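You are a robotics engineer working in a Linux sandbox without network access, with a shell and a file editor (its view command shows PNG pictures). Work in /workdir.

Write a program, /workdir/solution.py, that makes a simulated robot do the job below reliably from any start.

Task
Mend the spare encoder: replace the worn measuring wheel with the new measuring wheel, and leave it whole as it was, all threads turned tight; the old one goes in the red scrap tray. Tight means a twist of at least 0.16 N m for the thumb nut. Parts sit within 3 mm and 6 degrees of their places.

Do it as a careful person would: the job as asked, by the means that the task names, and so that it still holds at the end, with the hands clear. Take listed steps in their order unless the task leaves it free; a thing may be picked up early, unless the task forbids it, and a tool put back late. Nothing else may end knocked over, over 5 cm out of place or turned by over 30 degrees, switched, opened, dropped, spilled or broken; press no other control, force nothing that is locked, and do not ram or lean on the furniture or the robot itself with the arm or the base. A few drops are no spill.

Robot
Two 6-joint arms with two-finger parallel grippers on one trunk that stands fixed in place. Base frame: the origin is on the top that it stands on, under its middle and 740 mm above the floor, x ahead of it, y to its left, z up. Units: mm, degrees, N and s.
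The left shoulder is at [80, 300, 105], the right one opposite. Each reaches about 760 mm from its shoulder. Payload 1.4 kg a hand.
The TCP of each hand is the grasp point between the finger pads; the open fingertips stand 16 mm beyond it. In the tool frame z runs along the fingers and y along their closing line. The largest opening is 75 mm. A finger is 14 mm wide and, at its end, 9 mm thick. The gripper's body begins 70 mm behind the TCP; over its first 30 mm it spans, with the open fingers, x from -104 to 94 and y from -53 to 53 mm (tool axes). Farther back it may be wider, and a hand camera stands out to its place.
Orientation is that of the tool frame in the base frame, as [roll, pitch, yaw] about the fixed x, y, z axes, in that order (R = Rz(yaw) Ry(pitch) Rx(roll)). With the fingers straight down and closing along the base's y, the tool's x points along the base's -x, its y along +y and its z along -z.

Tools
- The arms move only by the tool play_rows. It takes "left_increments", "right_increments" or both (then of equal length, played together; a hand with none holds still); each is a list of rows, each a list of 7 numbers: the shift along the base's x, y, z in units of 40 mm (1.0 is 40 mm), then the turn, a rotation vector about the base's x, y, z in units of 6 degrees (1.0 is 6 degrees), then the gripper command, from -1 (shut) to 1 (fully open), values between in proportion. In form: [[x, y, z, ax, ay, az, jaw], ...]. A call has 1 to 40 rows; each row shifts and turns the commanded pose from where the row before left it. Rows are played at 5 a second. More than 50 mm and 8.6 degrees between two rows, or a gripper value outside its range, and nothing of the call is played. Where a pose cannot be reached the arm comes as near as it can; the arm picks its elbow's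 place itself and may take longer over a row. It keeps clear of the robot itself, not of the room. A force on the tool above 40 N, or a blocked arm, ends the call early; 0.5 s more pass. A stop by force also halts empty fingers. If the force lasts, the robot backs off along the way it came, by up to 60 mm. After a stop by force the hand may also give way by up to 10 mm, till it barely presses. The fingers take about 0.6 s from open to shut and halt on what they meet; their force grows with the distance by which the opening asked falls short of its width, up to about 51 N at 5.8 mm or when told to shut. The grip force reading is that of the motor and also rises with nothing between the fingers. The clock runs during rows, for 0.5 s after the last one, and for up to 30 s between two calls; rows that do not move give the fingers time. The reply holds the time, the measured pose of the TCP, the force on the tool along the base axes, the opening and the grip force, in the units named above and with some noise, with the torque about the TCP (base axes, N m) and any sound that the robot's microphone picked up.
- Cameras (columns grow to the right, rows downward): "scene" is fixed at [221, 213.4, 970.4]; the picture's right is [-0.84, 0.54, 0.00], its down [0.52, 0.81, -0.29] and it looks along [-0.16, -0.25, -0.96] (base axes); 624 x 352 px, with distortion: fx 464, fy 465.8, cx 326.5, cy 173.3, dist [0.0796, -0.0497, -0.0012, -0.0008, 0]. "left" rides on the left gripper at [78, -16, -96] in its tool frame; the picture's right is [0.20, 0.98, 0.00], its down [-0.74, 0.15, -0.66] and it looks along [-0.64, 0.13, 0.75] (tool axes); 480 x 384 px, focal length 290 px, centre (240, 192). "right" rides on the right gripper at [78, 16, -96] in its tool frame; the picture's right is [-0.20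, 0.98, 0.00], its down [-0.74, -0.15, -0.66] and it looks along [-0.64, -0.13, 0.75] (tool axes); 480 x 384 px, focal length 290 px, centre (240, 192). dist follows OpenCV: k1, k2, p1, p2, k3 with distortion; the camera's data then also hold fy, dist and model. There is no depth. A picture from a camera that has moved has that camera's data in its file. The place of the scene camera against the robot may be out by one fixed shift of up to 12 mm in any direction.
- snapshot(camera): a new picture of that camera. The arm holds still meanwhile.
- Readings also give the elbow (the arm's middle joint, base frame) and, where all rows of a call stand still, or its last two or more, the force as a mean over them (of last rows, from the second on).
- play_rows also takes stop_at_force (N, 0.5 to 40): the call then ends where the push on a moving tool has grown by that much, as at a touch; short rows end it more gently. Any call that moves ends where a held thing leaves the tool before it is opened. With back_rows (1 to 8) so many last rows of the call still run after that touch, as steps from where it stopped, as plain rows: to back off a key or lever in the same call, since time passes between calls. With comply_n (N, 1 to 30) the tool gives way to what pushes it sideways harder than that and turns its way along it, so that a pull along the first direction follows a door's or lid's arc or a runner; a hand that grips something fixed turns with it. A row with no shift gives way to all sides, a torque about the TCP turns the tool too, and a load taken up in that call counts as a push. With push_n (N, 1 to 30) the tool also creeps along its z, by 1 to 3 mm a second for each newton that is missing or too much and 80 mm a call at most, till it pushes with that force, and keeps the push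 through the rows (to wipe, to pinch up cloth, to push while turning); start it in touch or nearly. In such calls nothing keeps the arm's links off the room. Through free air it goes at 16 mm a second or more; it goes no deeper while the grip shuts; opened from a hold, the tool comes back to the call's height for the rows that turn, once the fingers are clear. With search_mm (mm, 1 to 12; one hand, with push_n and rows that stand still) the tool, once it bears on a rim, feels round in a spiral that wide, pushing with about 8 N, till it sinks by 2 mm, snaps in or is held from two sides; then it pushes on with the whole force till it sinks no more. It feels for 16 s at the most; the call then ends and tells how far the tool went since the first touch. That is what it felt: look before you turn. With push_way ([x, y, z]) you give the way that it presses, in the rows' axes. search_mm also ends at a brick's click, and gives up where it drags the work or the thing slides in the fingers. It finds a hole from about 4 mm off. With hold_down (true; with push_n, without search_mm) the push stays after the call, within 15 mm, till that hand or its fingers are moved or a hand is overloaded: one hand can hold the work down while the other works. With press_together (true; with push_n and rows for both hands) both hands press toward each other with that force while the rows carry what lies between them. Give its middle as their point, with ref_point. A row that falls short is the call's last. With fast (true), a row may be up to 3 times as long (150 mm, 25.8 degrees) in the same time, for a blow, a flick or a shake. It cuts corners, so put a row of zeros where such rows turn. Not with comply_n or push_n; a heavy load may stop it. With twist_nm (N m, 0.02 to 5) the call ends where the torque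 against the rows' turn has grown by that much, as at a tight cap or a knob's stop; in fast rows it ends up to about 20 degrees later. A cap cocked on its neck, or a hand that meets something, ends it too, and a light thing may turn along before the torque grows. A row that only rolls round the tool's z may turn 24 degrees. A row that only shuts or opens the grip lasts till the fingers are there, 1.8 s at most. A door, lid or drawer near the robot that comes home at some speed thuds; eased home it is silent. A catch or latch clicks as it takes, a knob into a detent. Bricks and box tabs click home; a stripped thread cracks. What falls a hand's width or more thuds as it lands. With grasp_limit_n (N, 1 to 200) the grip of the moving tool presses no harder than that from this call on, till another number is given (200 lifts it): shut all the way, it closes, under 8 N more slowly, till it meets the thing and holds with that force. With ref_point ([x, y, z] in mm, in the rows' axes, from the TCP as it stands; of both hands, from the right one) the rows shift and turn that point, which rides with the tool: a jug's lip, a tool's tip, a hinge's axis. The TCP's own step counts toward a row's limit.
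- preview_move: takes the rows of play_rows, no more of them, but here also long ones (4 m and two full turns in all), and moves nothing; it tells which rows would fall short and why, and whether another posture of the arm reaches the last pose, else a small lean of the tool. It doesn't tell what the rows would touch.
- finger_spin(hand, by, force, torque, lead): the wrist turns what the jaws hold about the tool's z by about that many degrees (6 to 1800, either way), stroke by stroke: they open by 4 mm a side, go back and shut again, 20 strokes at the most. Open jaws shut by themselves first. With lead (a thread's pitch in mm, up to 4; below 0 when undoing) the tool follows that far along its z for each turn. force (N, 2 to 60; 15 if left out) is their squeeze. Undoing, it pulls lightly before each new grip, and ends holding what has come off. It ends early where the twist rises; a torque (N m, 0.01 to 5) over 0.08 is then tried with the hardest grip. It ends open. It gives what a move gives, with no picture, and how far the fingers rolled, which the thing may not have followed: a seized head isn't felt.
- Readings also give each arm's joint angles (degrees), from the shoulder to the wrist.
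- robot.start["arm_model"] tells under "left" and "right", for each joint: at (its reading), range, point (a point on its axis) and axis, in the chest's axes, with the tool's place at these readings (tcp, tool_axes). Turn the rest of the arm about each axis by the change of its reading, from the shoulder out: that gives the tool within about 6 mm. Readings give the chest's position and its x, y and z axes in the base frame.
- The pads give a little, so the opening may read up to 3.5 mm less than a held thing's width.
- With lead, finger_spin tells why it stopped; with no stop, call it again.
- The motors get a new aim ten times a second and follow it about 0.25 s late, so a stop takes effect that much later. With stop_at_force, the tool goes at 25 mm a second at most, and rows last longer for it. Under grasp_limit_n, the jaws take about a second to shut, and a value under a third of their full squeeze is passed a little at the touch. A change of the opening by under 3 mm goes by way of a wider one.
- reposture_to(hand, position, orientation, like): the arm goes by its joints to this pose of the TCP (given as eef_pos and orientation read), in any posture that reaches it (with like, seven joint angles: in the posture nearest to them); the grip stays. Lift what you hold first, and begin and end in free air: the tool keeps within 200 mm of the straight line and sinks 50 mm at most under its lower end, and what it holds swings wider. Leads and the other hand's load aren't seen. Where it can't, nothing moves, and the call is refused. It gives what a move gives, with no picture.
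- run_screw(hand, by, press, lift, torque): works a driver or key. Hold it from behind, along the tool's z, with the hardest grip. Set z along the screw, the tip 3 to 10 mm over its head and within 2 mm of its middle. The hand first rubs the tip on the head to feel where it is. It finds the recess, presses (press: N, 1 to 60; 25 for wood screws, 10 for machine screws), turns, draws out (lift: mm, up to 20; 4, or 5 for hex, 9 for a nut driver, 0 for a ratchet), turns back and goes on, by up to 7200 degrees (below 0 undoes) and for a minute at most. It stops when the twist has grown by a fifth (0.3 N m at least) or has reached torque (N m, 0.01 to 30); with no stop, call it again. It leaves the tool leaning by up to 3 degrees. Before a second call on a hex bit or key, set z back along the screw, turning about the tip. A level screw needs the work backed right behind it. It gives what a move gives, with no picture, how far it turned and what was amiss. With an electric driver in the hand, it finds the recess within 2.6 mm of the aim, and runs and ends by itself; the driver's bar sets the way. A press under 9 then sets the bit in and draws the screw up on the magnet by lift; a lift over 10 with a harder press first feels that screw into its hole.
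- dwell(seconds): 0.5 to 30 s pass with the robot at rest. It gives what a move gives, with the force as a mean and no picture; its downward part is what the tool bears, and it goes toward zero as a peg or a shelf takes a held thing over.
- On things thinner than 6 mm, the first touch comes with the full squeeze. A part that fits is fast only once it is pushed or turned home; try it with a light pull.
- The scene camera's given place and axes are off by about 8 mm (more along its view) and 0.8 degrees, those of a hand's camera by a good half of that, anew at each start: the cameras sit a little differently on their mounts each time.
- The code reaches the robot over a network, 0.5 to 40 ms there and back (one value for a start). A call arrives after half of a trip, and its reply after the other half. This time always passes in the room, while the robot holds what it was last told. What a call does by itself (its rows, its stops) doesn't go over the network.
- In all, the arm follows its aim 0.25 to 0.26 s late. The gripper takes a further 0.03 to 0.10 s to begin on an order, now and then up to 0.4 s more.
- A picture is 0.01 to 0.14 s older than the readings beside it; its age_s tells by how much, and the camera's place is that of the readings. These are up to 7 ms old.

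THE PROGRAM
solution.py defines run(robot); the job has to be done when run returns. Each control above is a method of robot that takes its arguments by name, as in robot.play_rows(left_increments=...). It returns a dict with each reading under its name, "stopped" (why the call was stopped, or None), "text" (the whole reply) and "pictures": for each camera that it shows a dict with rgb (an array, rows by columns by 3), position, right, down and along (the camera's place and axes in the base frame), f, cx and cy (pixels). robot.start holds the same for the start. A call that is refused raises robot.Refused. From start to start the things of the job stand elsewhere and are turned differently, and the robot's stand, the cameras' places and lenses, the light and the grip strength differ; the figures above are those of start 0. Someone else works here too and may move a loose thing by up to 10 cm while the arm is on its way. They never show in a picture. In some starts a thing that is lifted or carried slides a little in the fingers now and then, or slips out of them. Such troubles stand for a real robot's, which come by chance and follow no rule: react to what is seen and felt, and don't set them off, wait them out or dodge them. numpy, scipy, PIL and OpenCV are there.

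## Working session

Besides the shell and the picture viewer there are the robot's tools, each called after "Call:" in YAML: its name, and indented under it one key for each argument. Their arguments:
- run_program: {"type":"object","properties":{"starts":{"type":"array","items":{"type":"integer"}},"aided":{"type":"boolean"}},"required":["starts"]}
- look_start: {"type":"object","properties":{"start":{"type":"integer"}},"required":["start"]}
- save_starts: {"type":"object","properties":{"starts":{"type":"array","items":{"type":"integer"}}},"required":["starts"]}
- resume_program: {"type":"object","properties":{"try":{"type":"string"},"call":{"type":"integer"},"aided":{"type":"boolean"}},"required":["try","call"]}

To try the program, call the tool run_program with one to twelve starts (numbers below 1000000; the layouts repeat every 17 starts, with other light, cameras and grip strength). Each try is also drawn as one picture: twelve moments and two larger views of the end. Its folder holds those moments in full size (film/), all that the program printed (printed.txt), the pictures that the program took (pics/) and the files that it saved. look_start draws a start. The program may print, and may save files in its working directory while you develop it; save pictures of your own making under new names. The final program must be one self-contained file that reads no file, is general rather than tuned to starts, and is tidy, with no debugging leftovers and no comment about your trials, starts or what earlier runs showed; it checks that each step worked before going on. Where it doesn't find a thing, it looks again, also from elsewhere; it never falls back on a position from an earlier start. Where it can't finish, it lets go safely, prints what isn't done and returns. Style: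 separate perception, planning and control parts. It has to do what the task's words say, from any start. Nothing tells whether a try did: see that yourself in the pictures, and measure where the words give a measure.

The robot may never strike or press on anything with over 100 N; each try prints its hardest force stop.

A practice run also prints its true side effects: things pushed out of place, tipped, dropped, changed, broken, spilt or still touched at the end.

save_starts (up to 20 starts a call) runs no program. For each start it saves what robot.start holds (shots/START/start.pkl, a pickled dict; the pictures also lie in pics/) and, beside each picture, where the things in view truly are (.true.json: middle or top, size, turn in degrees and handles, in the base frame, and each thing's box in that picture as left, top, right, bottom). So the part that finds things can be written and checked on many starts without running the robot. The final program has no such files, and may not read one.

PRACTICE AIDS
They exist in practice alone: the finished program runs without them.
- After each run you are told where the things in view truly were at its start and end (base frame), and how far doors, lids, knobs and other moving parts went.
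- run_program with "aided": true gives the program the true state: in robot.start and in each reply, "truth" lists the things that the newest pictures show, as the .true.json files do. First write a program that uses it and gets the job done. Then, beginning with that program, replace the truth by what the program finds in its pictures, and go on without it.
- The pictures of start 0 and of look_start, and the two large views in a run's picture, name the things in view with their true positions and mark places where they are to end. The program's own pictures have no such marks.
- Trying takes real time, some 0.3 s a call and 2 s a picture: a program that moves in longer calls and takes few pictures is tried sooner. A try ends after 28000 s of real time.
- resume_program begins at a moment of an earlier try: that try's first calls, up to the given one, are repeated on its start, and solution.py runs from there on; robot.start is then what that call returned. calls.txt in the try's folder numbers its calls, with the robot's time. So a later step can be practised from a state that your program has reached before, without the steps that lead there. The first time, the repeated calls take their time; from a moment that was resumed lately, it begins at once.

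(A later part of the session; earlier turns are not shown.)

```bash
cd /workdir; for r in 033_start313 033_start302 033_start316 033_start312; do echo == $r; grep -v "preview" runs/$r/trace.txt | sed -n '/## hover/,/## Pulled/p' | head -16 | cut -c1-250; done
```

```text
== 033_start313
## hover left [ 18.7 146.2  29.9] heading -105 lean 8 rank 0
10 travel<travel<hover<pull_clear t20.0 l d[-104.1  114.3  -88.7    4.7   -8.7 -130.5] p[19.3, 127.7, 77.3] o[177.0, 5.4, -26.8] F[0.2, -2.5, 0.9] Mz0.04 w1.9 g0.0 
11 look<sight_on_table<pull_clear left new m [32, 167, 12] y-81 t0; thumb [130, 30, 111] y-90 t0; worn  [130, 30, 78] y-90 t0
## table new wheel [ 16.1 163.8   0.4] 0 97 0.77 67
12 _steer<lower<pull_clear t20.8 l d[ -4.5  -2.9 -12.   -0.1   0.   -0.5] p[16.7, 124.6, 67.0] o[176.5, 5.5, -27.5] F[-0.4, 0.2, 2.6] Mz0.09 w1.9 g0.0 
13 _steer<lower<pull_clear t21.6 l d[ -2.6  -0.8 -12.    0.1  -0.2  -0. ] p[14.5, 124.4, 55.1] o[176.7, 5.4, -27.8] F[3.6, 1.7, 0.4] Mz-0.07 w1.9 g0.0 
14 _steer<lower<pull_clear t22.3 l d[-1.1 -0.6 -3.5  0.  -0.1  0.2] p[12.0, 122.6, 51.8] o[176.7, 5.4, -27.9] F[2.3, -0.2, 2.6] Mz-0.04 w1.9 g0.0 
15 _steer<lower<pull_clear t23.1 l d[ 0.6  0.6 -4.   0.  -0.1  0.3] p[12.1, 124.0, 48.0] o[176.9, 5.0, -27.5] F[1.0, -2.5, 3.8] Mz-0.04 w1.9 g0.2 
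16 _steer<lower<pull_clear t23.8 l d[ 0.6 -0.3 -4.   0.1  0.2  0. ] p[12.3, 123.9, 47.8] o[176.8, 5.1, -27.4] F[-1.3, -1.7, 8.5] Mz0.04 w1.9 g0.1 
17 _steer<lower<pull_clear t24.5 l d[ 0.  0. -4.  0.  0.  0.] p[12.9, 123.6, 47.6] o[176.8, 5.1, -27.3] F[-2.1, -1.5, 12.2] Mz0.05 w1.9 g0.4 
## hooked [  0.   -0.1 -10.    0.1   0.2  -0.2] 7.6 [-0.3 -1.   0. ]
18 pull_clear t26.3 l d[-11.6 -43.5   0.   -0.    0.   -0. ] p[13.6, 120.7, 45.2] o[-177.8, 5.7, -26.4] F[0.1, 5.7, 13.1] Mz-0.03 w2.5 g2.2 left hand out of reach, approached as far as the arm can: row 6 (row 6: the arm would meet the robot's body; s
19 rise<withdraw<pull_clear t27.6 l d[ 0.   0.  31.8  0.   0.   0. ] p[5.3, 99.9, 65.3] o[177.7, 5.4, -27.0] F[-0.4, 0.1, -3.0] Mz0.04 w1.7 g0.1 
20 rise<withdraw<pull_clear t28.3 l d[0.  0.  3.7 0.  0.  0. ] p[4.9, 98.8, 68.3] o[177.6, 5.4, -27.0] F[-1.2, 1.1, -2.8] Mz0.01 w1.7 g0.0 
21 truth left new m [30, 162, 12] y-81 t0; thumb [130, 30, 111] y-90 t0; worn  [130, 30, 78] y-90 t0
## Pulled True [ 31.9 167.    0. ] [-0.3 -1.   0. ] [ 15.3 127.    0.4] [([30.0, 162.0, 12.0], 0)]
== 033_start302
## hover left [ -5.6 137.   30.1] heading -56 lean -10 rank 5
43 travel<travel<hover<pull_clear t20.1 l d[-133.1  103.4  -89.5   10.4  -14.2  -92.2] p[8.8, 152.7, 71.9] o[-175.5, -9.2, 13.4] F[2.7, 2.1, -1.0] Mz0.07 w2.2 g0.1 
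44 look<sight_on_table<pull_clear left new m [14, 150, 12] y-34 t0; thumb [130, 30, 111] y-90 t0; worn  [130, 30, 78] y-90 t0
## table new wheel [ 21.6 151.3   5.1] 1 54 1.0 48
45 _steer<lower<pull_clear t21.0 l d[  5.4  -5.2 -12.   -0.5   0.2  -0.8] p[8.8, 142.9, 63.7] o[-176.8, -8.3, 12.1] F[-4.3, -0.8, 2.4] Mz0.1 w2.2 g0.0 
46 _steer<lower<pull_clear t21.7 l d[  5.4   1.7 -12.    0.5  -0.3   0.3] p[15.3, 144.2, 51.6] o[-176.4, -8.4, 12.2] F[-2.5, -0.7, 1.2] Mz0.07 w2.2 g0.1 
47 _steer<lower<pull_clear t22.4 l d[ 0.8  0.8 -4.   0.2 -0.2  0.2] p[16.4, 145.3, 47.5] o[-176.0, -8.9, 12.1] F[-0.8, 0.4, 2.4] Mz0.01 w2.2 g0.0 
48 _steer<lower<pull_clear t23.2 l d[ 0.  -0.  -4.  -0.2  0.   0.2] p[16.7, 145.3, 42.7] o[-176.0, -8.9, 12.3] F[0.3, 1.3, 1.2] Mz-0.06 w2.2 g0.1 
49 _steer<lower<pull_clear t23.9 l d[-0.2 -0.  -4.  -0.2  0.   0.1] p[16.5, 144.4, 39.0] o[-176.4, -8.8, 12.2] F[-0.4, -0.2, 1.7] Mz-0.05 w2.2 g0.2 
50 _steer<lower<pull_clear t24.6 l d[-0.   0.6 -4.   0.1  0.   0.2] p[16.7, 144.9, 35.9] o[-176.5, -8.7, 12.4] F[0.1, 0.4, 3.1] Mz-0.03 w2.2 g0.0 
51 _steer<lower<pull_clear t25.3 l d[-0.2  0.3 -4.   0.2 -0.   0.1] p[16.5, 144.5, 34.8] o[-176.5, -8.6, 12.4] F[-0.7, 2.2, 5.6] Mz-0.02 w2.2 g0.1 
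52 _steer<lower<pull_clear t26.0 l d[ 0.  0. -4.  0.  0.  0.] p[16.1, 144.2, 34.4] o[-176.6, -8.6, 12.4] F[-0.7, 0.4, 9.4] Mz-0.1 w2.2 g0.1 
## hooked [ 0.3  1.1  3.3  0.4 -0.1  0.1] 6.5 [-0.7 -0.7  0. ]
53 pull_clear t28.1 l d[-31.8 -31.8   0.    0.2  -0.4  -0. ] p[3.2, 133.0, 36.5] o[-172.8, -14.0, 12.1] F[6.1, 4.8, 7.6] Mz-0.07 w2.3 g0.9 
54 rise<withdraw<pull_clear t29.9 l d[ 0.   0.  47.9  0.   0.   0. ] p[-10.7, 113.7, 68.7] o[-175.9, -10.6, 12.5] F[0.9, -1.0, -3.4] Mz-0.06 w2.1 g0.1 
55 truth left new m [6, 143, 12] y-32 t0; thumb [130, 30, 111] y-90 t0; worn  [130, 30, 78] y-90 t0
== 033_start316
## hover left [180.9 233.4  29.9] heading -64 lean 8 rank 0
7 travel<travel<hover<pull_clear t16.4 l d[ 55.1 189.8 -86.7   3.2  -0.3 -21.6] p[187.0, 216.7, 75.0] o[179.4, 9.1, 82.9] F[0.3, -1.6, 1.0] Mz0.01 w1.5 g0.1 
8 look<sight_on_table<pull_clear left new m [165, 234, 12] y-79 t0; thumb [130, 30, 111] y-90 t0; worn  [130, 30, 78] y-90 t0
## table new wheel [161.9 246.3  -3.4] 0 -134 0.94 79
9 _steer<lower<pull_clear t17.2 l d[  1.    8.  -12.    0.3   0.3  -0. ] p[186.1, 226.1, 63.6] o[-179.8, 8.3, 83.1] F[-2.0, -2.6, 3.3] Mz0.06 w1.5 g0.1 
10 _steer<lower<pull_clear t17.9 l d[  1.7   1.5 -12.   -0.3  -0.2  -0.1] p[188.5, 229.4, 52.1] o[179.9, 8.7, 83.1] F[-1.2, -3.5, 2.2] Mz0.05 w1.5 g0.1 
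11 _steer<lower<pull_clear t18.7 l d[-0.  -0.8 -8.  -0.  -0.  -0.1] p[188.9, 229.2, 44.0] o[179.8, 8.6, 82.8] F[-1.3, -0.9, 2.1] Mz-0.01 w1.5 g0.0 
12 _steer<lower<pull_clear t19.4 l d[-0.3 -0.7 -4.  -0.1  0.   0.1] p[188.9, 228.6, 39.6] o[179.7, 8.7, 82.8] F[1.3, 2.7, 3.9] Mz-0.05 w1.5 g0.0 
13 _steer<lower<pull_clear t20.1 l d[-0.3 -0.3 -4.  -0.   0.1  0.1] p[188.8, 228.5, 35.9] o[179.7, 8.7, 82.7] F[1.2, 0.8, 2.7] Mz0.0 w1.5 g0.0 
14 _steer<lower<pull_clear t21.0 l d[-0.2 -0.2 -4.  -0.   0.1  0.1] p[188.4, 228.4, 31.4] o[-180.0, 8.7, 82.9] F[3.8, 0.5, 1.6] Mz-0.06 w1.5 g0.0 
15 _steer<lower<pull_clear t21.7 l d[ 0.1 -0.1 -4.  -0.  -0.1  0. ] p[189.1, 227.6, 29.0] o[179.7, 8.9, 82.9] F[1.8, 1.2, 4.3] Mz-0.02 w1.5 g0.1 
16 _steer<lower<pull_clear t22.5 l d[-0.4  0.4 -4.   0.1  0.1 -0. ] p[189.2, 227.6, 28.7] o[179.7, 8.9, 82.9] F[2.0, -0.2, 9.7] Mz-0.1 w1.5 g0.0 
17 _steer<lower<pull_clear t23.2 l d[ 0.  0. -4.  0.  0.  0.] p[189.1, 227.5, 28.6] o[179.7, 8.9, 83.0] F[1.4, 0.9, 14.2] Mz-0.1 w1.5 g0.1 
## hooked [-0.6  0.7  1.5  0.2  0.1 -0.1] 9.2 [ 1.  -0.3  0. ]
18 pull_clear t25.4 l d[ 43.5 -11.6   0.    0.   -0.    0. ] p[197.0, 227.8, 28.8] o[-172.6, 6.9, 85.9] F[-7.9, -1.9, 16.1] Mz0.02 w1.2 g0.0 
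19 rise<withdraw<pull_clear t27.5 l d[ 0.   0.  56.1  0.   0.   0. ] p[227.2, 214.7, 69.1] o[-179.0, 9.3, 83.4] F[-0.4, -0.6, -2.5] Mz0.06 w1.7 g0.0 
== 033_start312
## hover left [119.1 181.5  29.9] heading 56 lean 8 rank 1
11 travel<travel<hover<pull_clear t18.6 l d[ 10.7 150.7 -88.9   2.5   7.4  75.9] p[127.8, 173.2, 78.2] o[-176.2, 7.2, -178.5] F[-0.4, -2.2, 0.3] Mz-0.06 w2.5 g0.1 
12 look<sight_on_table<pull_clear left new m [122, 191, 12] y-83 t0; thumb [130, 30, 111] y-90 t0; worn  [130, 30, 78] y-90 t0
## table new wheel [105.7 191.2  -1.4] 0 -104 0.92 77
13 _steer<lower<pull_clear t19.4 l d[  3.5  -2.2 -12.   -0.4  -0.1   0.4] p[132.0, 170.4, 67.5] o[-175.1, 7.7, -177.7] F[-2.8, -2.0, 3.5] Mz-0.02 w2.5 g0.1 
14 _steer<lower<pull_clear t20.1 l d[  0.6  -0.2 -12.    0.3   0.3  -0.1] p[132.2, 169.6, 55.2] o[-175.5, 7.5, -177.8] F[-0.7, -1.2, 2.7] Mz0.0 w2.5 g0.1 
15 _steer<lower<pull_clear t20.8 l d[ 0.4  0.3 -6.5  0.   0.1 -0. ] p[132.2, 169.7, 48.5] o[-175.6, 7.5, -177.8] F[-1.1, -1.8, 2.7] Mz0.04 w2.5 g0.0 
16 _steer<lower<pull_clear t21.6 l d[ 0.4  0.3 -4.  -0.   0.1 -0.1] p[132.4, 170.3, 44.8] o[-175.5, 7.3, -177.8] F[-1.9, -1.2, 2.8] Mz0.04 w2.5 g0.0 
17 _steer<lower<pull_clear t22.3 l d[ 0.3 -0.2 -4.   0.1 -0.  -0. ] p[133.2, 169.9, 40.4] o[-175.5, 7.3, -177.8] F[-1.5, -1.6, 2.4] Mz0.06 w2.5 g0.1 
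18 _steer<lower<pull_clear t23.0 l d[-0.3  0.1 -4.   0.1 -0.  -0. ] p[132.9, 169.2, 36.2] o[-175.5, 7.3, -177.8] F[0.1, -1.0, 2.6] Mz0.0 w2.5 g0.1 
19 _steer<lower<pull_clear t23.7 l d[-0.1  0.6 -4.   0.1 -0.  -0. ] p[132.5, 169.9, 33.2] o[-175.5, 7.3, -177.8] F[-1.3, -1.1, 4.7] Mz0.02 w2.6 g0.4 
20 _steer<lower<pull_clear t24.4 l d[ 0.2  0.1 -4.   0.1 -0.  -0. ] p[132.4, 170.0, 33.1] o[-175.5, 7.3, -177.8] F[-0.1, -0.7, 8.7] Mz0.01 w2.6 g0.0 
21 _steer<lower<pull_clear t25.2 l d[ 0.  0. -4.  0.  0.  0.] p[132.4, 170.1, 32.7] o[-175.4, 7.2, -177.8] F[-2.0, 1.1, 14.2] Mz0.04 w2.6 g0.4 
## hooked [ 0.4 -0.   2.   0.2 -0.1 -0.1] 7.5 [ 0.9 -0.5  0. ]
22 pull_clear t27.3 l d[ 39.  -22.5   0.   -0.   -0.5   0. ] p[152.1, 155.3, 31.2] o[-176.7, 3.0, -179.4] F[-4.2, 2.1, 11.2] Mz-0.06 w2.7 g0.0 
23 rise<withdraw<pull_clear t29.4 l d[ 0.   0.  62.6  0.   0.   0. ] p[170.0, 146.9, 79.8] o[-176.1, 6.6, -178.3] F[-0.6, -1.1, -1.8] Mz-0.05 w2.8 g0.0 
```

```bash
cd /workdir; ls; wc -l src/*.py; cat dev/build.sh
```

```text
__pycache__
dev
final_v1.py
pics
runs
shots
solution.py
src
src_v1
src_v2
src_v3
src_v4
src_v5
start0
  108 src/a_geometry.py
  228 src/b_edges.py
  294 src/c_models.py
  105 src/d_table.py
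  309 src/e_planning.py
  261 src/f_control.py
  587 src/z_job.py
 1892 total
#!/bin/bash
# build.sh [final]
cd /workdir
if [ "$1" = final ]; then cat src/[a-z]_*.py | grep -v "# DEBUG" > solution.py; else cat src/[a-z]_*.py dev/tail.py > solution.py; fi
python3 -m py_compile solution.py && wc -l solution.py
```

```bash
cd /workdir; cat src/z_job.py
```

```text
# =====================================================================================
# The job
# =====================================================================================

TRIES = 12
STROKE, MOST_STROKES = 120.0, 32
SNUG_TWIST, FINAL_TWIST = 0.15, 0.4     # both beyond what the joints' friction shows


class Job:
    def __init__(self, robot):
        self.robot = robot
        self.hands = [Hand(robot, "left"), Hand(robot, "right")]
        self.hand = self.fitter = self.hands[0]     # the one at work, and the one that takes the encoder apart
        self.layout = Layout({hand.side: hand.foot for hand in self.hands}, extent_of(self.hand.rest, self.hand.foot))
        self.backdrop = None                        # the scene at the start, less all that is loose
        self.attempt = 0                            # how often the present step has failed

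    # ----- moving

    def hands_for(self, place, wanted=None):
        """The hands, the better placed one first; the one that is wanted has a head start."""
        return sorted(self.hands, key=lambda hand: length(place - hand.foot) - 220 * (hand is wanted))

    def route(self, target, *onward):
        """A way to the target that the arm can follow, and on through the other poses, or None."""
        hand = self.hand
        for way in self.layout.routes(hand.side, hand.tool, target, hand.hang + hand.droop):
            verdict = hand.preview(*way, *onward)
            if "short" not in verdict:
                return way
            if onward and "no clear posture" in verdict:
                break
        return None

    def travel(self, way):
        hitch = self.hand.travel(way) if way else "no way found"
        if hitch:
            raise Retry(f"the {self.hand.side} arm did not get through ({hitch})")

    def go(self, target):
        self.travel(self.route(target))

    def go_to_rest(self):
        hand, rest = self.hand, nudged(self.hand.rest, self.layout.origin)
        if length(place_of(hand.tool) - place_of(rest)) > 30:
            while (way := self.route(rest)) is None and hand.trail:     # the only way out may be the way in
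                way_in = hand.trail.pop()
                hand.move(*(self.layout.passable(hand.side, tool, hand.hang + hand.droop) for tool in way_in[::-1]))
            self.travel(way)
        hand.trail.clear()

    def use(self, hand):
        """Put this hand to work, with the other one out of its way."""
        if hand is not self.hand:
            self.go_to_rest()
            self.hand = hand

    def withdraw(self):
        """Rise clear of everything, letting go of whatever is fast."""
        hand = self.hand
        if hand.asked_opening == SHUT and not hand.load:
            hand.grip(opening_for(hand.opening))
        if not hand.rise(self.layout.safe_height(place_of(hand.tool), hand.hang), speed=40) and hand.load:
            if hand.carried[2, 3] < STUD_TOP and self.layout.from_axis(place_of(hand.carried)) < 10:
                hand.move(hand.tool)
                hand.release()
                self.withdraw()

    def natural_heading(self):
        """The hand's heading at the encoder; a step that is begun anew comes from another side."""
        return self.layout.outward(self.hand.side, self.layout.on_axis(0)) + (0, 15, -15)[self.attempt % 3]

    def hover(self, tools, height):
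        """Go to above the first of these poses that the arm can work at, by way of its rest if need be.

        Returns that pose, or None.
        """
        for tool in tools[:40]:
            outward = 6 * direction(self.layout.outward(self.hand.side, place_of(tool)))
            way = self.route(raised(tool, height), tool, nudged(tool, -outward), nudged(tool, outward), raised(tool, -6))
            if way:
                print("hover", self.hand.side, place_of(tool), "heading", round(wrapped(heading_of(tool) - bearing(outward))), "lean", round(lean_of(tool)), "rank", [t is tool for t in tools].index(True))  # DEBUG
                self.travel(way)
                return tool
        if tools and self.hand.trail:
            self.go_to_rest()
            return self.hover(tools, height)
        return None

    def hover_with_load(self, place, height):
        """Go to above a place; returns the tool's pose for laying the load down there."""
        hand = self.hand
        tool = self.hover(self.layout.put_downs(hand.side, hand.load, hand.hold, opening_for(hand.opening), place), height)
        if tool is None:
            raise Retry(f"the {hand.side} arm finds no way to lay the {hand.load.name} down")
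        return tool

    # ----- looking

    def scene_view(self):
        picture = Picture(self.robot.snapshot(camera="scene")["pictures"]["scene"])
        picture.backdrop = self.backdrop
        for hand in self.hands:
            for points in hand.outlines():
                picture.cover(carry(inverse(picture.stated_pose), points))
        return picture, picture.stated_pose

    def wide_views(self):
        """Pictures of the table with their cameras, from above and from the hands, as these turn to several sides."""
        self.go_to_rest()
        yield self.scene_view()
        for hand in [self.hand] if self.hand.load else self.hands:
            self.use(hand)
            yield hand.look(), hand.camera
            for swing in (0, 40, 80, 120):
                heading = -np.sign(hand.foot[1]) * swing
                lookout = tool_pose(self.layout.foot(hand.side) + 165 * direction(heading) + [0, 0, 135], heading)
                if self.route(lookout):
                    self.go(lookout)
                    yield hand.look(), hand.camera
                    yield self.scene_view()

    def spot(self, thing, picture, camera):
        """Where a picture shows a thing lying on the table, or None."""
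        hand, layout = self.hand, self.layout
        for place, solids in layout.fixtures()[:None if picture.backdrop is None else 1]:
            cover_solids(picture, camera, place, solids)
        if hand.load:
            cover_solids(picture, camera, hand.carried, hand.load.solids)
        view = TopView(picture, camera, thing.height / 2)
        place = view.spot(thing, layout.likelihood(thing, view.fixtures_show))
        print("spot", thing.name, place, round(view.best, 2))  # DEBUG
        return place

    def search(self, thing, *views):
        """Find a thing on the table, in these views or else in further ones."""
        for picture, camera in chain(views, self.wide_views()):
            place = self.spot(thing, picture, camera)
            if place is not None:
                self.layout.places[thing] = place
                return
        self.layout.ruled_out.clear()
        raise Retry(f"the {thing.name} is nowhere to be seen")

    def locate(self, part):
        """Find a part that is not where it was, on the spindle or on the table."""
        self.use(self.fitter)
        self.visit_encoder(part)
        if part not in self.layout.places:
            self.search(part)

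    def calibrate(self, hand):
        """Find how the camera sits on a hand, against other backgrounds if need be."""
        picture = Picture(self.robot.start["pictures"][hand.side])
        for turn in (25, -25, 50):
            fit = find_mount(picture, hand.side, hand.opening)
            print("mount", fit.share, difference(hand.mount, fit.pose))  # DEBUG
            if fit.share > 0.8:
                hand.mount = fit.pose
                return
            hand.move(nudged(hand.rest, turn=(0, 0, -np.sign(hand.foot[1]) * turn)))
            picture = hand.look(with_fingers=True)
        raise Trouble(f"the {hand.side} camera does not make out its own fingers")

    def survey(self):
        layout, first = self.layout, Picture(self.robot.start["pictures"]["scene"])
        layout.origin = TopView(first, first.stated_pose, 0).robot_place(layout.feet.values())
        for hand in self.hands:
            self.calibrate(hand)
            hand.learn(nudged(hand.reading, layout.origin))
        backdrop, overhead = self.scene_view()
        for picture, camera in self.wide_views():
            view = TopView(picture, camera, PLATE_TOP)
            plate = view.plate()
            if plate is not None:
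                break
        else:
            raise Trouble("the encoder is nowhere to be seen")
        layout.settle_on(plate, view.room())
        print("encoder", place_of(plate), layout.origin)  # DEBUG
        self.fitter = min(self.hands, key=lambda hand: layout.from_axis(layout.foot(hand.side)))
        for thing in (TRAY, NEW_WHEEL):
            self.search(thing, (picture, camera))
            cover_solids(backdrop, overhead, pose(layout.places[thing]), [(1.4 * thing.radius, 0, thing.height)])
        self.backdrop = backdrop

    def sight_load(self, picture):
        """Measure how the part sits in the fingers."""
        hand, part = self.hand, self.hand.load
        if abs(lean_of(stance_with(hand.hold))) < MOST_LEAN:
            fit = find_held(picture, hand.mount, part, hand.hold)
            print("held", part.name, round(fit.share, 2), fit.support, place_of(fit.pose), fit.pose[:2, 2] * 57.3)  # DEBUG
            if fit.share > 0.65:
                hand.hold = fit.pose
            if part.hex_bore:
                turned, contrast = find_bore(picture, hand.mount, hand.hold)
                print("bore in hand", round(difference(hand.hold, turned)[5], 1), round(contrast, 1))  # DEBUG
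                if contrast > 14:
                    hand.hold = turned
        cover_solids(picture, hand.mount, hand.hold, part.solids)

    def sight_encoder(self, missing=None, least_support=40):
        """Correct the hand's pose by a look at the encoder, and see whether a missing part is on its spindle."""
        hand, layout = self.hand, self.layout
        picture = hand.look()
        if hand.load:
            self.sight_load(picture)
        stacks = [layout.stack] + ([[(missing, missing.seat)]] if missing and missing.hex_bore and not layout.stack else [])
        fit = best_of(find_encoder(picture, hand.camera, layout.encoder, stack) for stack in stacks)
        if fit.share < 0.7 or fit.support < least_support:
            print("bad fix", round(fit.share, 2), fit.support)  # DEBUG
            raise Retry("the encoder was not made out")
        hand.learn(layout.encoder @ inverse(fit.pose) @ hand.tool)
        print("fix", hand.error, round(fit.share, 2), fit.support)  # DEBUG
        if missing:
            height = find_on_spindle(picture, hand.camera, layout.encoder, missing)
            if height is not None:
                layout.places[missing] = layout.on_axis(height)

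    def visit_encoder(self, missing=None):
        """Look at the encoder from above, and once more if the hand proves to be far from there."""
        for least_support in (20, 40):
            self.go(tool_pose(self.layout.on_axis(160), self.natural_heading(), 12))
            believed = self.hand.tool
            self.sight_encoder(missing, least_support)
            if length(difference(believed, self.hand.tool)[:2]) < 15:
                break

    def give_up_place(self, part, picture):
        """A part is not where it was thought to be; the picture may show it elsewhere."""
        self.layout.ruled_out.append(self.layout.places.pop(part))
        place = self.spot(part, picture, self.hand.camera)
        if place is not None:
            self.layout.places[part] = place
        raise Retry(f"the {part.name} is not where it was")

    def sight_on_table(self, part, expected, span):
        """Measure the pose of a loose part within span pixels of where it is expected."""
        picture, camera = self.hand.look(), self.hand.camera
        if is_upright(expected):
            fit = find_part(picture, camera, part, expected, (10, 10, 4, 1.5, 1.5), span)
            least_share = np.interp(lean_of(self.hand.tool), (10, 35), (0.6, 0.45))     # a flat view blurs the rings
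        else:
            cover_solids(picture, camera, self.layout.encoder, encoder_solids(self.layout.stack))
            fit, least_share = find_outline(picture, camera, part, expected, span + 10), 0.42
        print("table", part.name, part.footing(fit.pose), round(tilt_of(fit.pose)), round(bearing(fit.pose[:3, 2])), round(fit.share, 2), round(fit.support))  # DEBUG
        if fit.share < least_share:
            self.give_up_place(part, picture)
        self.layout.ruled_out.clear()
        self.layout.places[part] = part.footing(fit.pose)
        return picture, pose(place_of(fit.pose)) if is_upright(expected) else part.settled(fit.pose)

    def study(self, part):
        """Look from two sides at a part that may lie any way up; returns its pose, or None if it is out of reach."""
        hand, layout, views = self.hand, self.layout, []
        hand.asked_opening = FULL_OPENING
        for _ in range(4):
            place = layout.places[part]
            tools = [tool for tool in layout.grips(hand.side, part, pose(place))
                     if not views or abs(wrapped(heading_of(tool) - heading_of(hand.tool))) > 40]
            if len(views) == 2 or self.hover(tools, 2 * part.radius + 25) is None:
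                break
            picture = hand.look()
            seen = self.spot(part, picture, hand.camera)
            if seen is not None and not views and length((seen - place)[:2]) < 80:
                layout.places[part] = seen
            if length(layout.places[part] - place) < 25:
                views.append((picture, hand.camera))
        if not views:
            return None
        found = find_lying(views, part, layout.places[part])
        if found is None:
            self.give_up_place(part, views[-1][0])
        return part.settled(found)

    # ----- taking and putting

    def lower_round(self, part, grip, floor=-np.inf):
        """Bring the open fingers down round a part; by feel, if they must come close to what it lies on."""
        hand = self.hand
        hand.lower(grip, grip[2, 3] - 3.5 * (lowest_tip(grip) < floor + 3), step=6)
        miss = difference(hand.tool, grip)
        print("miss", miss, round(hand.surplus, 1))  # DEBUG
        hand.ease_off()
        if length(miss[:2]) > 4 or miss[2] < -4:
            raise Retry(f"the fingers did not get down to the {part.name}")

    def pull_clear(self, part):
        """Draw a wheel that no grip reaches along the table; tells whether the fingertips could get to it."""
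        hand, layout, place = self.hand, self.layout, self.layout.places[part]
        way, hand.asked_opening = layout.way_out(part, place), HOOK_OPENING
        hook = self.hover(layout.hooks(hand.side, part, place, way), 40)
        if hook is None:
            return False
        hook = nudged(hook, place_of(self.sight_on_table(part, pose(place), 50)[1]) - place)
        hand.lower(hook, hook[2, 3] + 14, step=12)
        hand.lower(hook, hook[2, 3] - 9, step=4)
        print("hooked", difference(hand.tool, hook), round(hand.surplus, 1), way)  # DEBUG
        hand.move(nudged(hand.aim, PULL * way), speed=30)
        layout.places[part] += 0.8 * PULL * way
        self.withdraw()
        return True

    def take_from_table(self, part, wanted):
        layout = self.layout
        for hand in self.hands_for(layout.places[part], wanted):
            self.use(hand)
            expected = self.study(part) if part in layout.tumbled else pose(layout.places[part])
            if expected is not None:
                hand.asked_opening = opening_for(part.width_when(expected))
                if (grip := self.hover(layout.grips(hand.side, part, expected), 50)) is not None:
                    break
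            if part.hex_bore and (expected is None or is_upright(expected)) and self.pull_clear(part):
                raise Retry(f"the {part.name} had first to be drawn out of a corner")
        else:
            layout.ruled_out.append(layout.places.pop(part))
            raise Retry(f"what looks like the {part.name} lies out of reach")
        picture, found = self.sight_on_table(part, expected, 50)
        flat = bearing(find_bore(picture, hand.camera, found)[0][:3, 0]) if part.hex_bore and is_upright(found) else None
        fallback = nudged(grip, part.middle(found) - part.middle(expected))
        grip = self.hover([*layout.grips(hand.side, part, found, flat, grip)[:30], fallback], 40)
        if grip is None:
            raise Retry(f"the {hand.side} arm finds no way to the {part.name}")
        layout.failed_grips.append(grip)
        hand.lower(grip, grip[2, 3] + 17, step=12)
        shift = part.middle(self.sight_on_table(part, found, 14)[1]) - part.middle(found)
        grip, found = nudged(grip, shift), nudged(found, shift)
        if layout.clearance(hand.side, grip, layout.obstacles(part, part.footing(found)), hand.opening) < 6:
            hand.grip(part.width_when(found) + 9)
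        self.lower_round(part, grip, part.lowest(found))
        del layout.places[part]
        layout.laid.discard(part)
        hand.grasp(part, found @ pose(turn=(0, 0, bearing(hand.tool[:3, 1] @ found[:3, :3]))))
        layout.failed_grips.clear()
        hand.rise(grip[2, 3] + 20)
        self.sight_load(hand.look())

    def reach_for_seated(self, part, heading):
        hand, layout = self.hand, self.layout
        hand.asked_opening = opening_for(part.grip_width)
        self.visit_encoder()
        grip = tool_at(layout.places[part], heading, stance_for(part, part.grip_lean))
        hand.move(raised(grip, layout.safe_height(place_of(grip), FINGER_REACH) - grip[2, 3]))
        hand.lower(grip, grip[2, 3] + 18, step=12)
        self.sight_encoder()
        self.lower_round(part, grip)
        return grip

    def lift_off(self, part):
        hand, layout = self.hand, self.layout
        self.reach_for_seated(part, square_heading(self.natural_heading(), layout.shaft_flat))
        hand.grasp(part, pose(layout.places.pop(part), (0, 0, layout.shaft_flat)))
        self.lift_clear()

    def lift_clear(self):
        hand = self.hand
        if not hand.rise(STUD_TOP + 6 + hand.hang, speed=30):
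            raise Retry(f"the {hand.load.name} does not come off the spindle")

    def take(self, part, hand):
        """Get a part into this hand, in the grip that suits the work on the encoder."""
        if self.layout.on_spindle(part):
            self.use(hand)
            return self.unscrew() if part is NUT else self.lift_off(part)
        for _ in range(6):
            self.take_from_table(part, hand)
            if self.hand is hand and self.grip_is_true():
                return None
            self.lay_aside(hand)
        raise Retry(f"the {part.name} does not sit well in the fingers")

    def grip_is_true(self):
        hand, stance = self.hand, stance_with(self.hand.hold)
        if hand.load is WORN_WHEEL:
            return abs(wrapped(lean_of(stance), 180)) < 25
        askew = difference(stance_for(hand.load, hand.load.grip_lean), stance)
        return length(askew[3:]) < 10 and length(askew[:3]) < 7

    def set_down(self, tool):
        """Lower the load at this pose of the tool until it is borne, and let go; returns the load's pose."""
        hand, part, layout = self.hand, self.hand.load, self.layout
        hand.lower(tool, tool[2, 3] + 20, step=15)
        if not hand.lower(tool, tool[2, 3] - 15, step=5):
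            raise Retry(f"nothing bears the {part.name}")
        laid = hand.carried
        print("set down", part.footing(laid), round(tilt_of(laid)))  # DEBUG
        layout.places[part] = part.footing(laid) * [1, 1, 0]
        layout.tumbled = layout.tumbled | {part} if tilt_of(laid) > 15 else layout.tumbled - {part}
        hand.ease_off()
        hand.release()
        layout.laid.add(part)
        hand.rise(hand.height + 30)
        return laid

    def lay_aside(self, next_hand):
        """Lay what is held on the table, where that hand can take it."""
        self.set_down(self.hover_with_load(self.layout.parking_place(self.hand.side, next_hand.side), 30))

    def put_in_tray(self):
        hand, part, layout = self.hand, self.hand.load, self.layout
        for _ in range(5):
            expected = layout.places[TRAY]
            tool = self.hover_with_load(expected + [0, 0, TRAY.floor], 85)
            picture = hand.look()
            self.sight_load(picture)
            self.search(TRAY, (picture, hand.camera))
            if length(layout.places[TRAY] - expected) < 12 and length((place_of(hand.tool) - expected)[:2]) < 40:
                way_up = pose(turn=(180 * (tilt_of(self.set_down(nudged(tool, layout.places[TRAY] - expected))) > 90), 0, 0))
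                picture, _ = self.sight_on_table(part, part.set_on(layout.places[part] + [0, 0, TRAY.floor], way_up), 30)
                return self.search(TRAY, (picture, hand.camera))
        raise Retry("the tray's place stays uncertain")

    # ----- work on the spindle

    def pose_on_axis(self, height, heading):
        """The tool's pose, near this heading, that holds the load upright on the encoder's axis."""
        hand = self.hand
        angle = heading - heading_of(hand.tool) + bearing(hand.carried[:3, 0])
        if hand.load.hex_bore:
            angle += wrapped(self.layout.shaft_flat - angle, 60)
        return pose(self.layout.on_axis(height), (0, 0, angle)) @ inverse(hand.hold)

    def bring_over_stud(self, heading):
        """Line the load up just above the stud; returns the tool's pose there."""
        hand = self.hand
        self.go(self.pose_on_axis(STUD_TOP + 12 + hand.droop, heading))
        for _ in range(2):
            self.sight_encoder()
            if not self.grip_is_true():
                raise Retry(f"the {hand.load.name} has slid in the fingers")
            line = self.pose_on_axis(STUD_TOP + 5, heading_of(hand.tool))
            hand.lower(line, line[2, 3], step=4)
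        print("miss", difference(hand.tool, line))  # DEBUG
        hand.settle(line, 1.2, 1.5)
        return line

    def slide_on(self):
        hand, part = self.hand, self.hand.load
        line, gaps = self.bring_over_stud(self.natural_heading()), []
        for _ in range(8):
            hand.lower(line, part.seat + hand.hang - 6, gain=0.5)
            gaps.append(hand.carried[2, 3] - part.seat)
            print("gap", round(gaps[-1], 1), difference(hand.tool, line))  # DEBUG
            stalled = sum(gap < gaps[-1] + 1 for gap in gaps[:-1])
            if stalled > 2 or self.layout.from_axis(place_of(hand.carried)) > 7:
                break
            if gaps[-1] < (4.5 if stalled else 1.5):
                return self.let_go_on_spindle(part)
            if stalled == 2 and part.hex_bore and hand.carried[2, 3] < SHAFT_TOP + 4:
                hand.roll_till_it_sinks()
                line = nudged(line, turn=(0, 0, heading_of(hand.tool) - heading_of(line)), pivot=self.layout.on_axis(0))
            else:
                hand.wiggle(3, 5, 1.5)
        raise Retry(f"the {part.name} does not go down the spindle")

    def let_go_on_spindle(self, part):
        if self.hand.load:
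            self.hand.release()
        self.withdraw()
        self.layout.places.pop(part, None)
        self.visit_encoder(part)
        if not self.layout.seated(part):
            raise Retry(f"the {part.name} does not sit in its place")

    def unscrew(self):
        hand = self.hand
        grip = self.reach_for_seated(NUT, self.natural_heading() - STROKE / 2)
        hand.grip(SHUT)
        lead = difference(grip, hand.aim)
        del self.layout.places[NUT]
        for _ in range(MOST_STROKES):
            hand.move(*hand.turning(STROKE))
            if hand.comes_up():
                hand.load, hand.hold = NUT, inverse(stance_for(NUT, NUT.grip_lean))
                return self.lift_clear()
            grip = raised(grip, PITCH * STROKE / 360)
            lead = hand.regrip(grip, lead, opening_for(NUT.grip_width))
        raise Retry("the thumb nut does not come off")

    def start_thread(self, heading):
        """Press the nut on the stud and turn it until a light pull no longer lifts it."""
        hand = self.hand
        for _ in range(4):
            line = self.bring_over_stud(heading)
            hand.lower(line, NUT.seat + hand.hang, step=3, gain=0.4)
            print("nut at", place_of(hand.carried) - self.layout.on_axis(0))  # DEBUG
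            hand.move(*hand.turning(-STROKE))
            print("nut at", place_of(hand.carried) - self.layout.on_axis(0))  # DEBUG
            hand.relax()
            if not hand.comes_up():
                hand.load = None
                return
            self.lift_clear()
        raise Retry("the thumb nut does not take the thread")

    def screw_on(self):
        hand, heading = self.hand, self.natural_heading() + STROKE / 2
        self.start_thread(heading)
        stance = stance_for(NUT, NUT.grip_lean)
        grip, lead = tool_at(self.layout.on_axis(THREAD_START), heading, stance), np.zeros(6)
        for _ in range(MOST_STROKES):
            lead = hand.regrip(grip, lead, opening_for(NUT.grip_width))
            if hand.move(*hand.turning(-STROKE), twist_nm=SNUG_TWIST):
                hand.regrip(nudged(grip, turn=(0, 0, -40)), lead, opening_for(NUT.grip_width))
                before = heading_of(hand.tool)  # DEBUG
                hitch = hand.move(*hand.turning(-70, 2), twist_nm=FINAL_TWIST)
                print("final", _, hitch, before - heading_of(hand.tool))  # DEBUG
                if hitch and "torque" in hitch:
                    return self.let_go_on_spindle(NUT)
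            grip = raised(grip, -min(PITCH * STROKE / 360, grip[2, 3] - NUT.seat - stance[2, 3]))
        raise Retry("the thumb nut does not come tight")

    # ----- the steps, each of which can begin from wherever its part is

    def take_off(self, part):
        if self.layout.from_axis(self.layout.places[part]) < 80:
            self.take(part, self.fitter)
            self.lay_aside(self.fitter)

    def scrap(self, part):
        """A part that has fallen into the tray is set down in it properly, if it can be got hold of."""
        if not self.layout.in_tray(part) or (part not in self.layout.laid and self.attempt < 5):
            self.take(part, self.hands_for(self.layout.places[TRAY])[0])
            self.put_in_tray()
        if not self.layout.in_tray(part):
            raise Retry(f"the {part.name} is not in the tray")

    def fit(self, part):
        if not self.layout.seated(part):
            self.take(part, self.fitter)
            self.slide_on()

    def fasten(self, part):
        self.take(part, self.fitter)
        self.screw_on()

    def free_hand(self):
        self.withdraw()
        if self.hand.load:
            self.lay_aside(self.fitter)

    def persist(self, step, part):
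        for self.attempt in range(TRIES):
            try:
                if self.attempt:
                    self.free_hand()
                if self.attempt > 1:
                    self.go_to_rest()
                if part not in self.layout.places:
                    self.locate(part)
                return step(part)
            except Retry as reason:
                print(f"Setback: {reason}.")
                self.layout.tumbled.add(part)
        raise Trouble(f"it failed {TRIES} times")

    def put_down_here(self):
        hand = self.hand
        if hand.load:
            self.set_down(raised(hand.tool, -hand.load.lowest(hand.carried)))

    def clear_off(self):
        """Leave the hands empty and away from the work, as far as that can be done."""
        for action in (self.free_hand, self.go_to_rest, self.put_down_here, self.go_to_rest):
            try:
                action()
            except (Retry, Trouble, self.robot.Refused) as reason:
                print(f"The {self.hand.side} hand could not be cleared: {reason}.")


def run(robot):
    job = Job(robot)
    steps = [("take off", job.take_off, NUT), ("take off", job.take_off, WASHER), ("scrap", job.scrap, WORN_WHEEL),
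             ("fit", job.fit, NEW_WHEEL), ("refit", job.fit, WASHER), ("tighten", job.fasten, NUT)]
    try:
        job.survey()
        while steps:
            job.persist(*steps[0][1:])
            steps.pop(0)
    except Exception as reason:     # whatever went wrong, the hands must still let go and clear off
        print(f"Stopped: {reason}.  Not done:", "; ".join(f"{verb} the {part.name}" for verb, _, part in steps))
    job.clear_off()
    if not steps:
        print("Done: the new wheel is on, the thumb nut is tight and the worn wheel is in the tray.")
```

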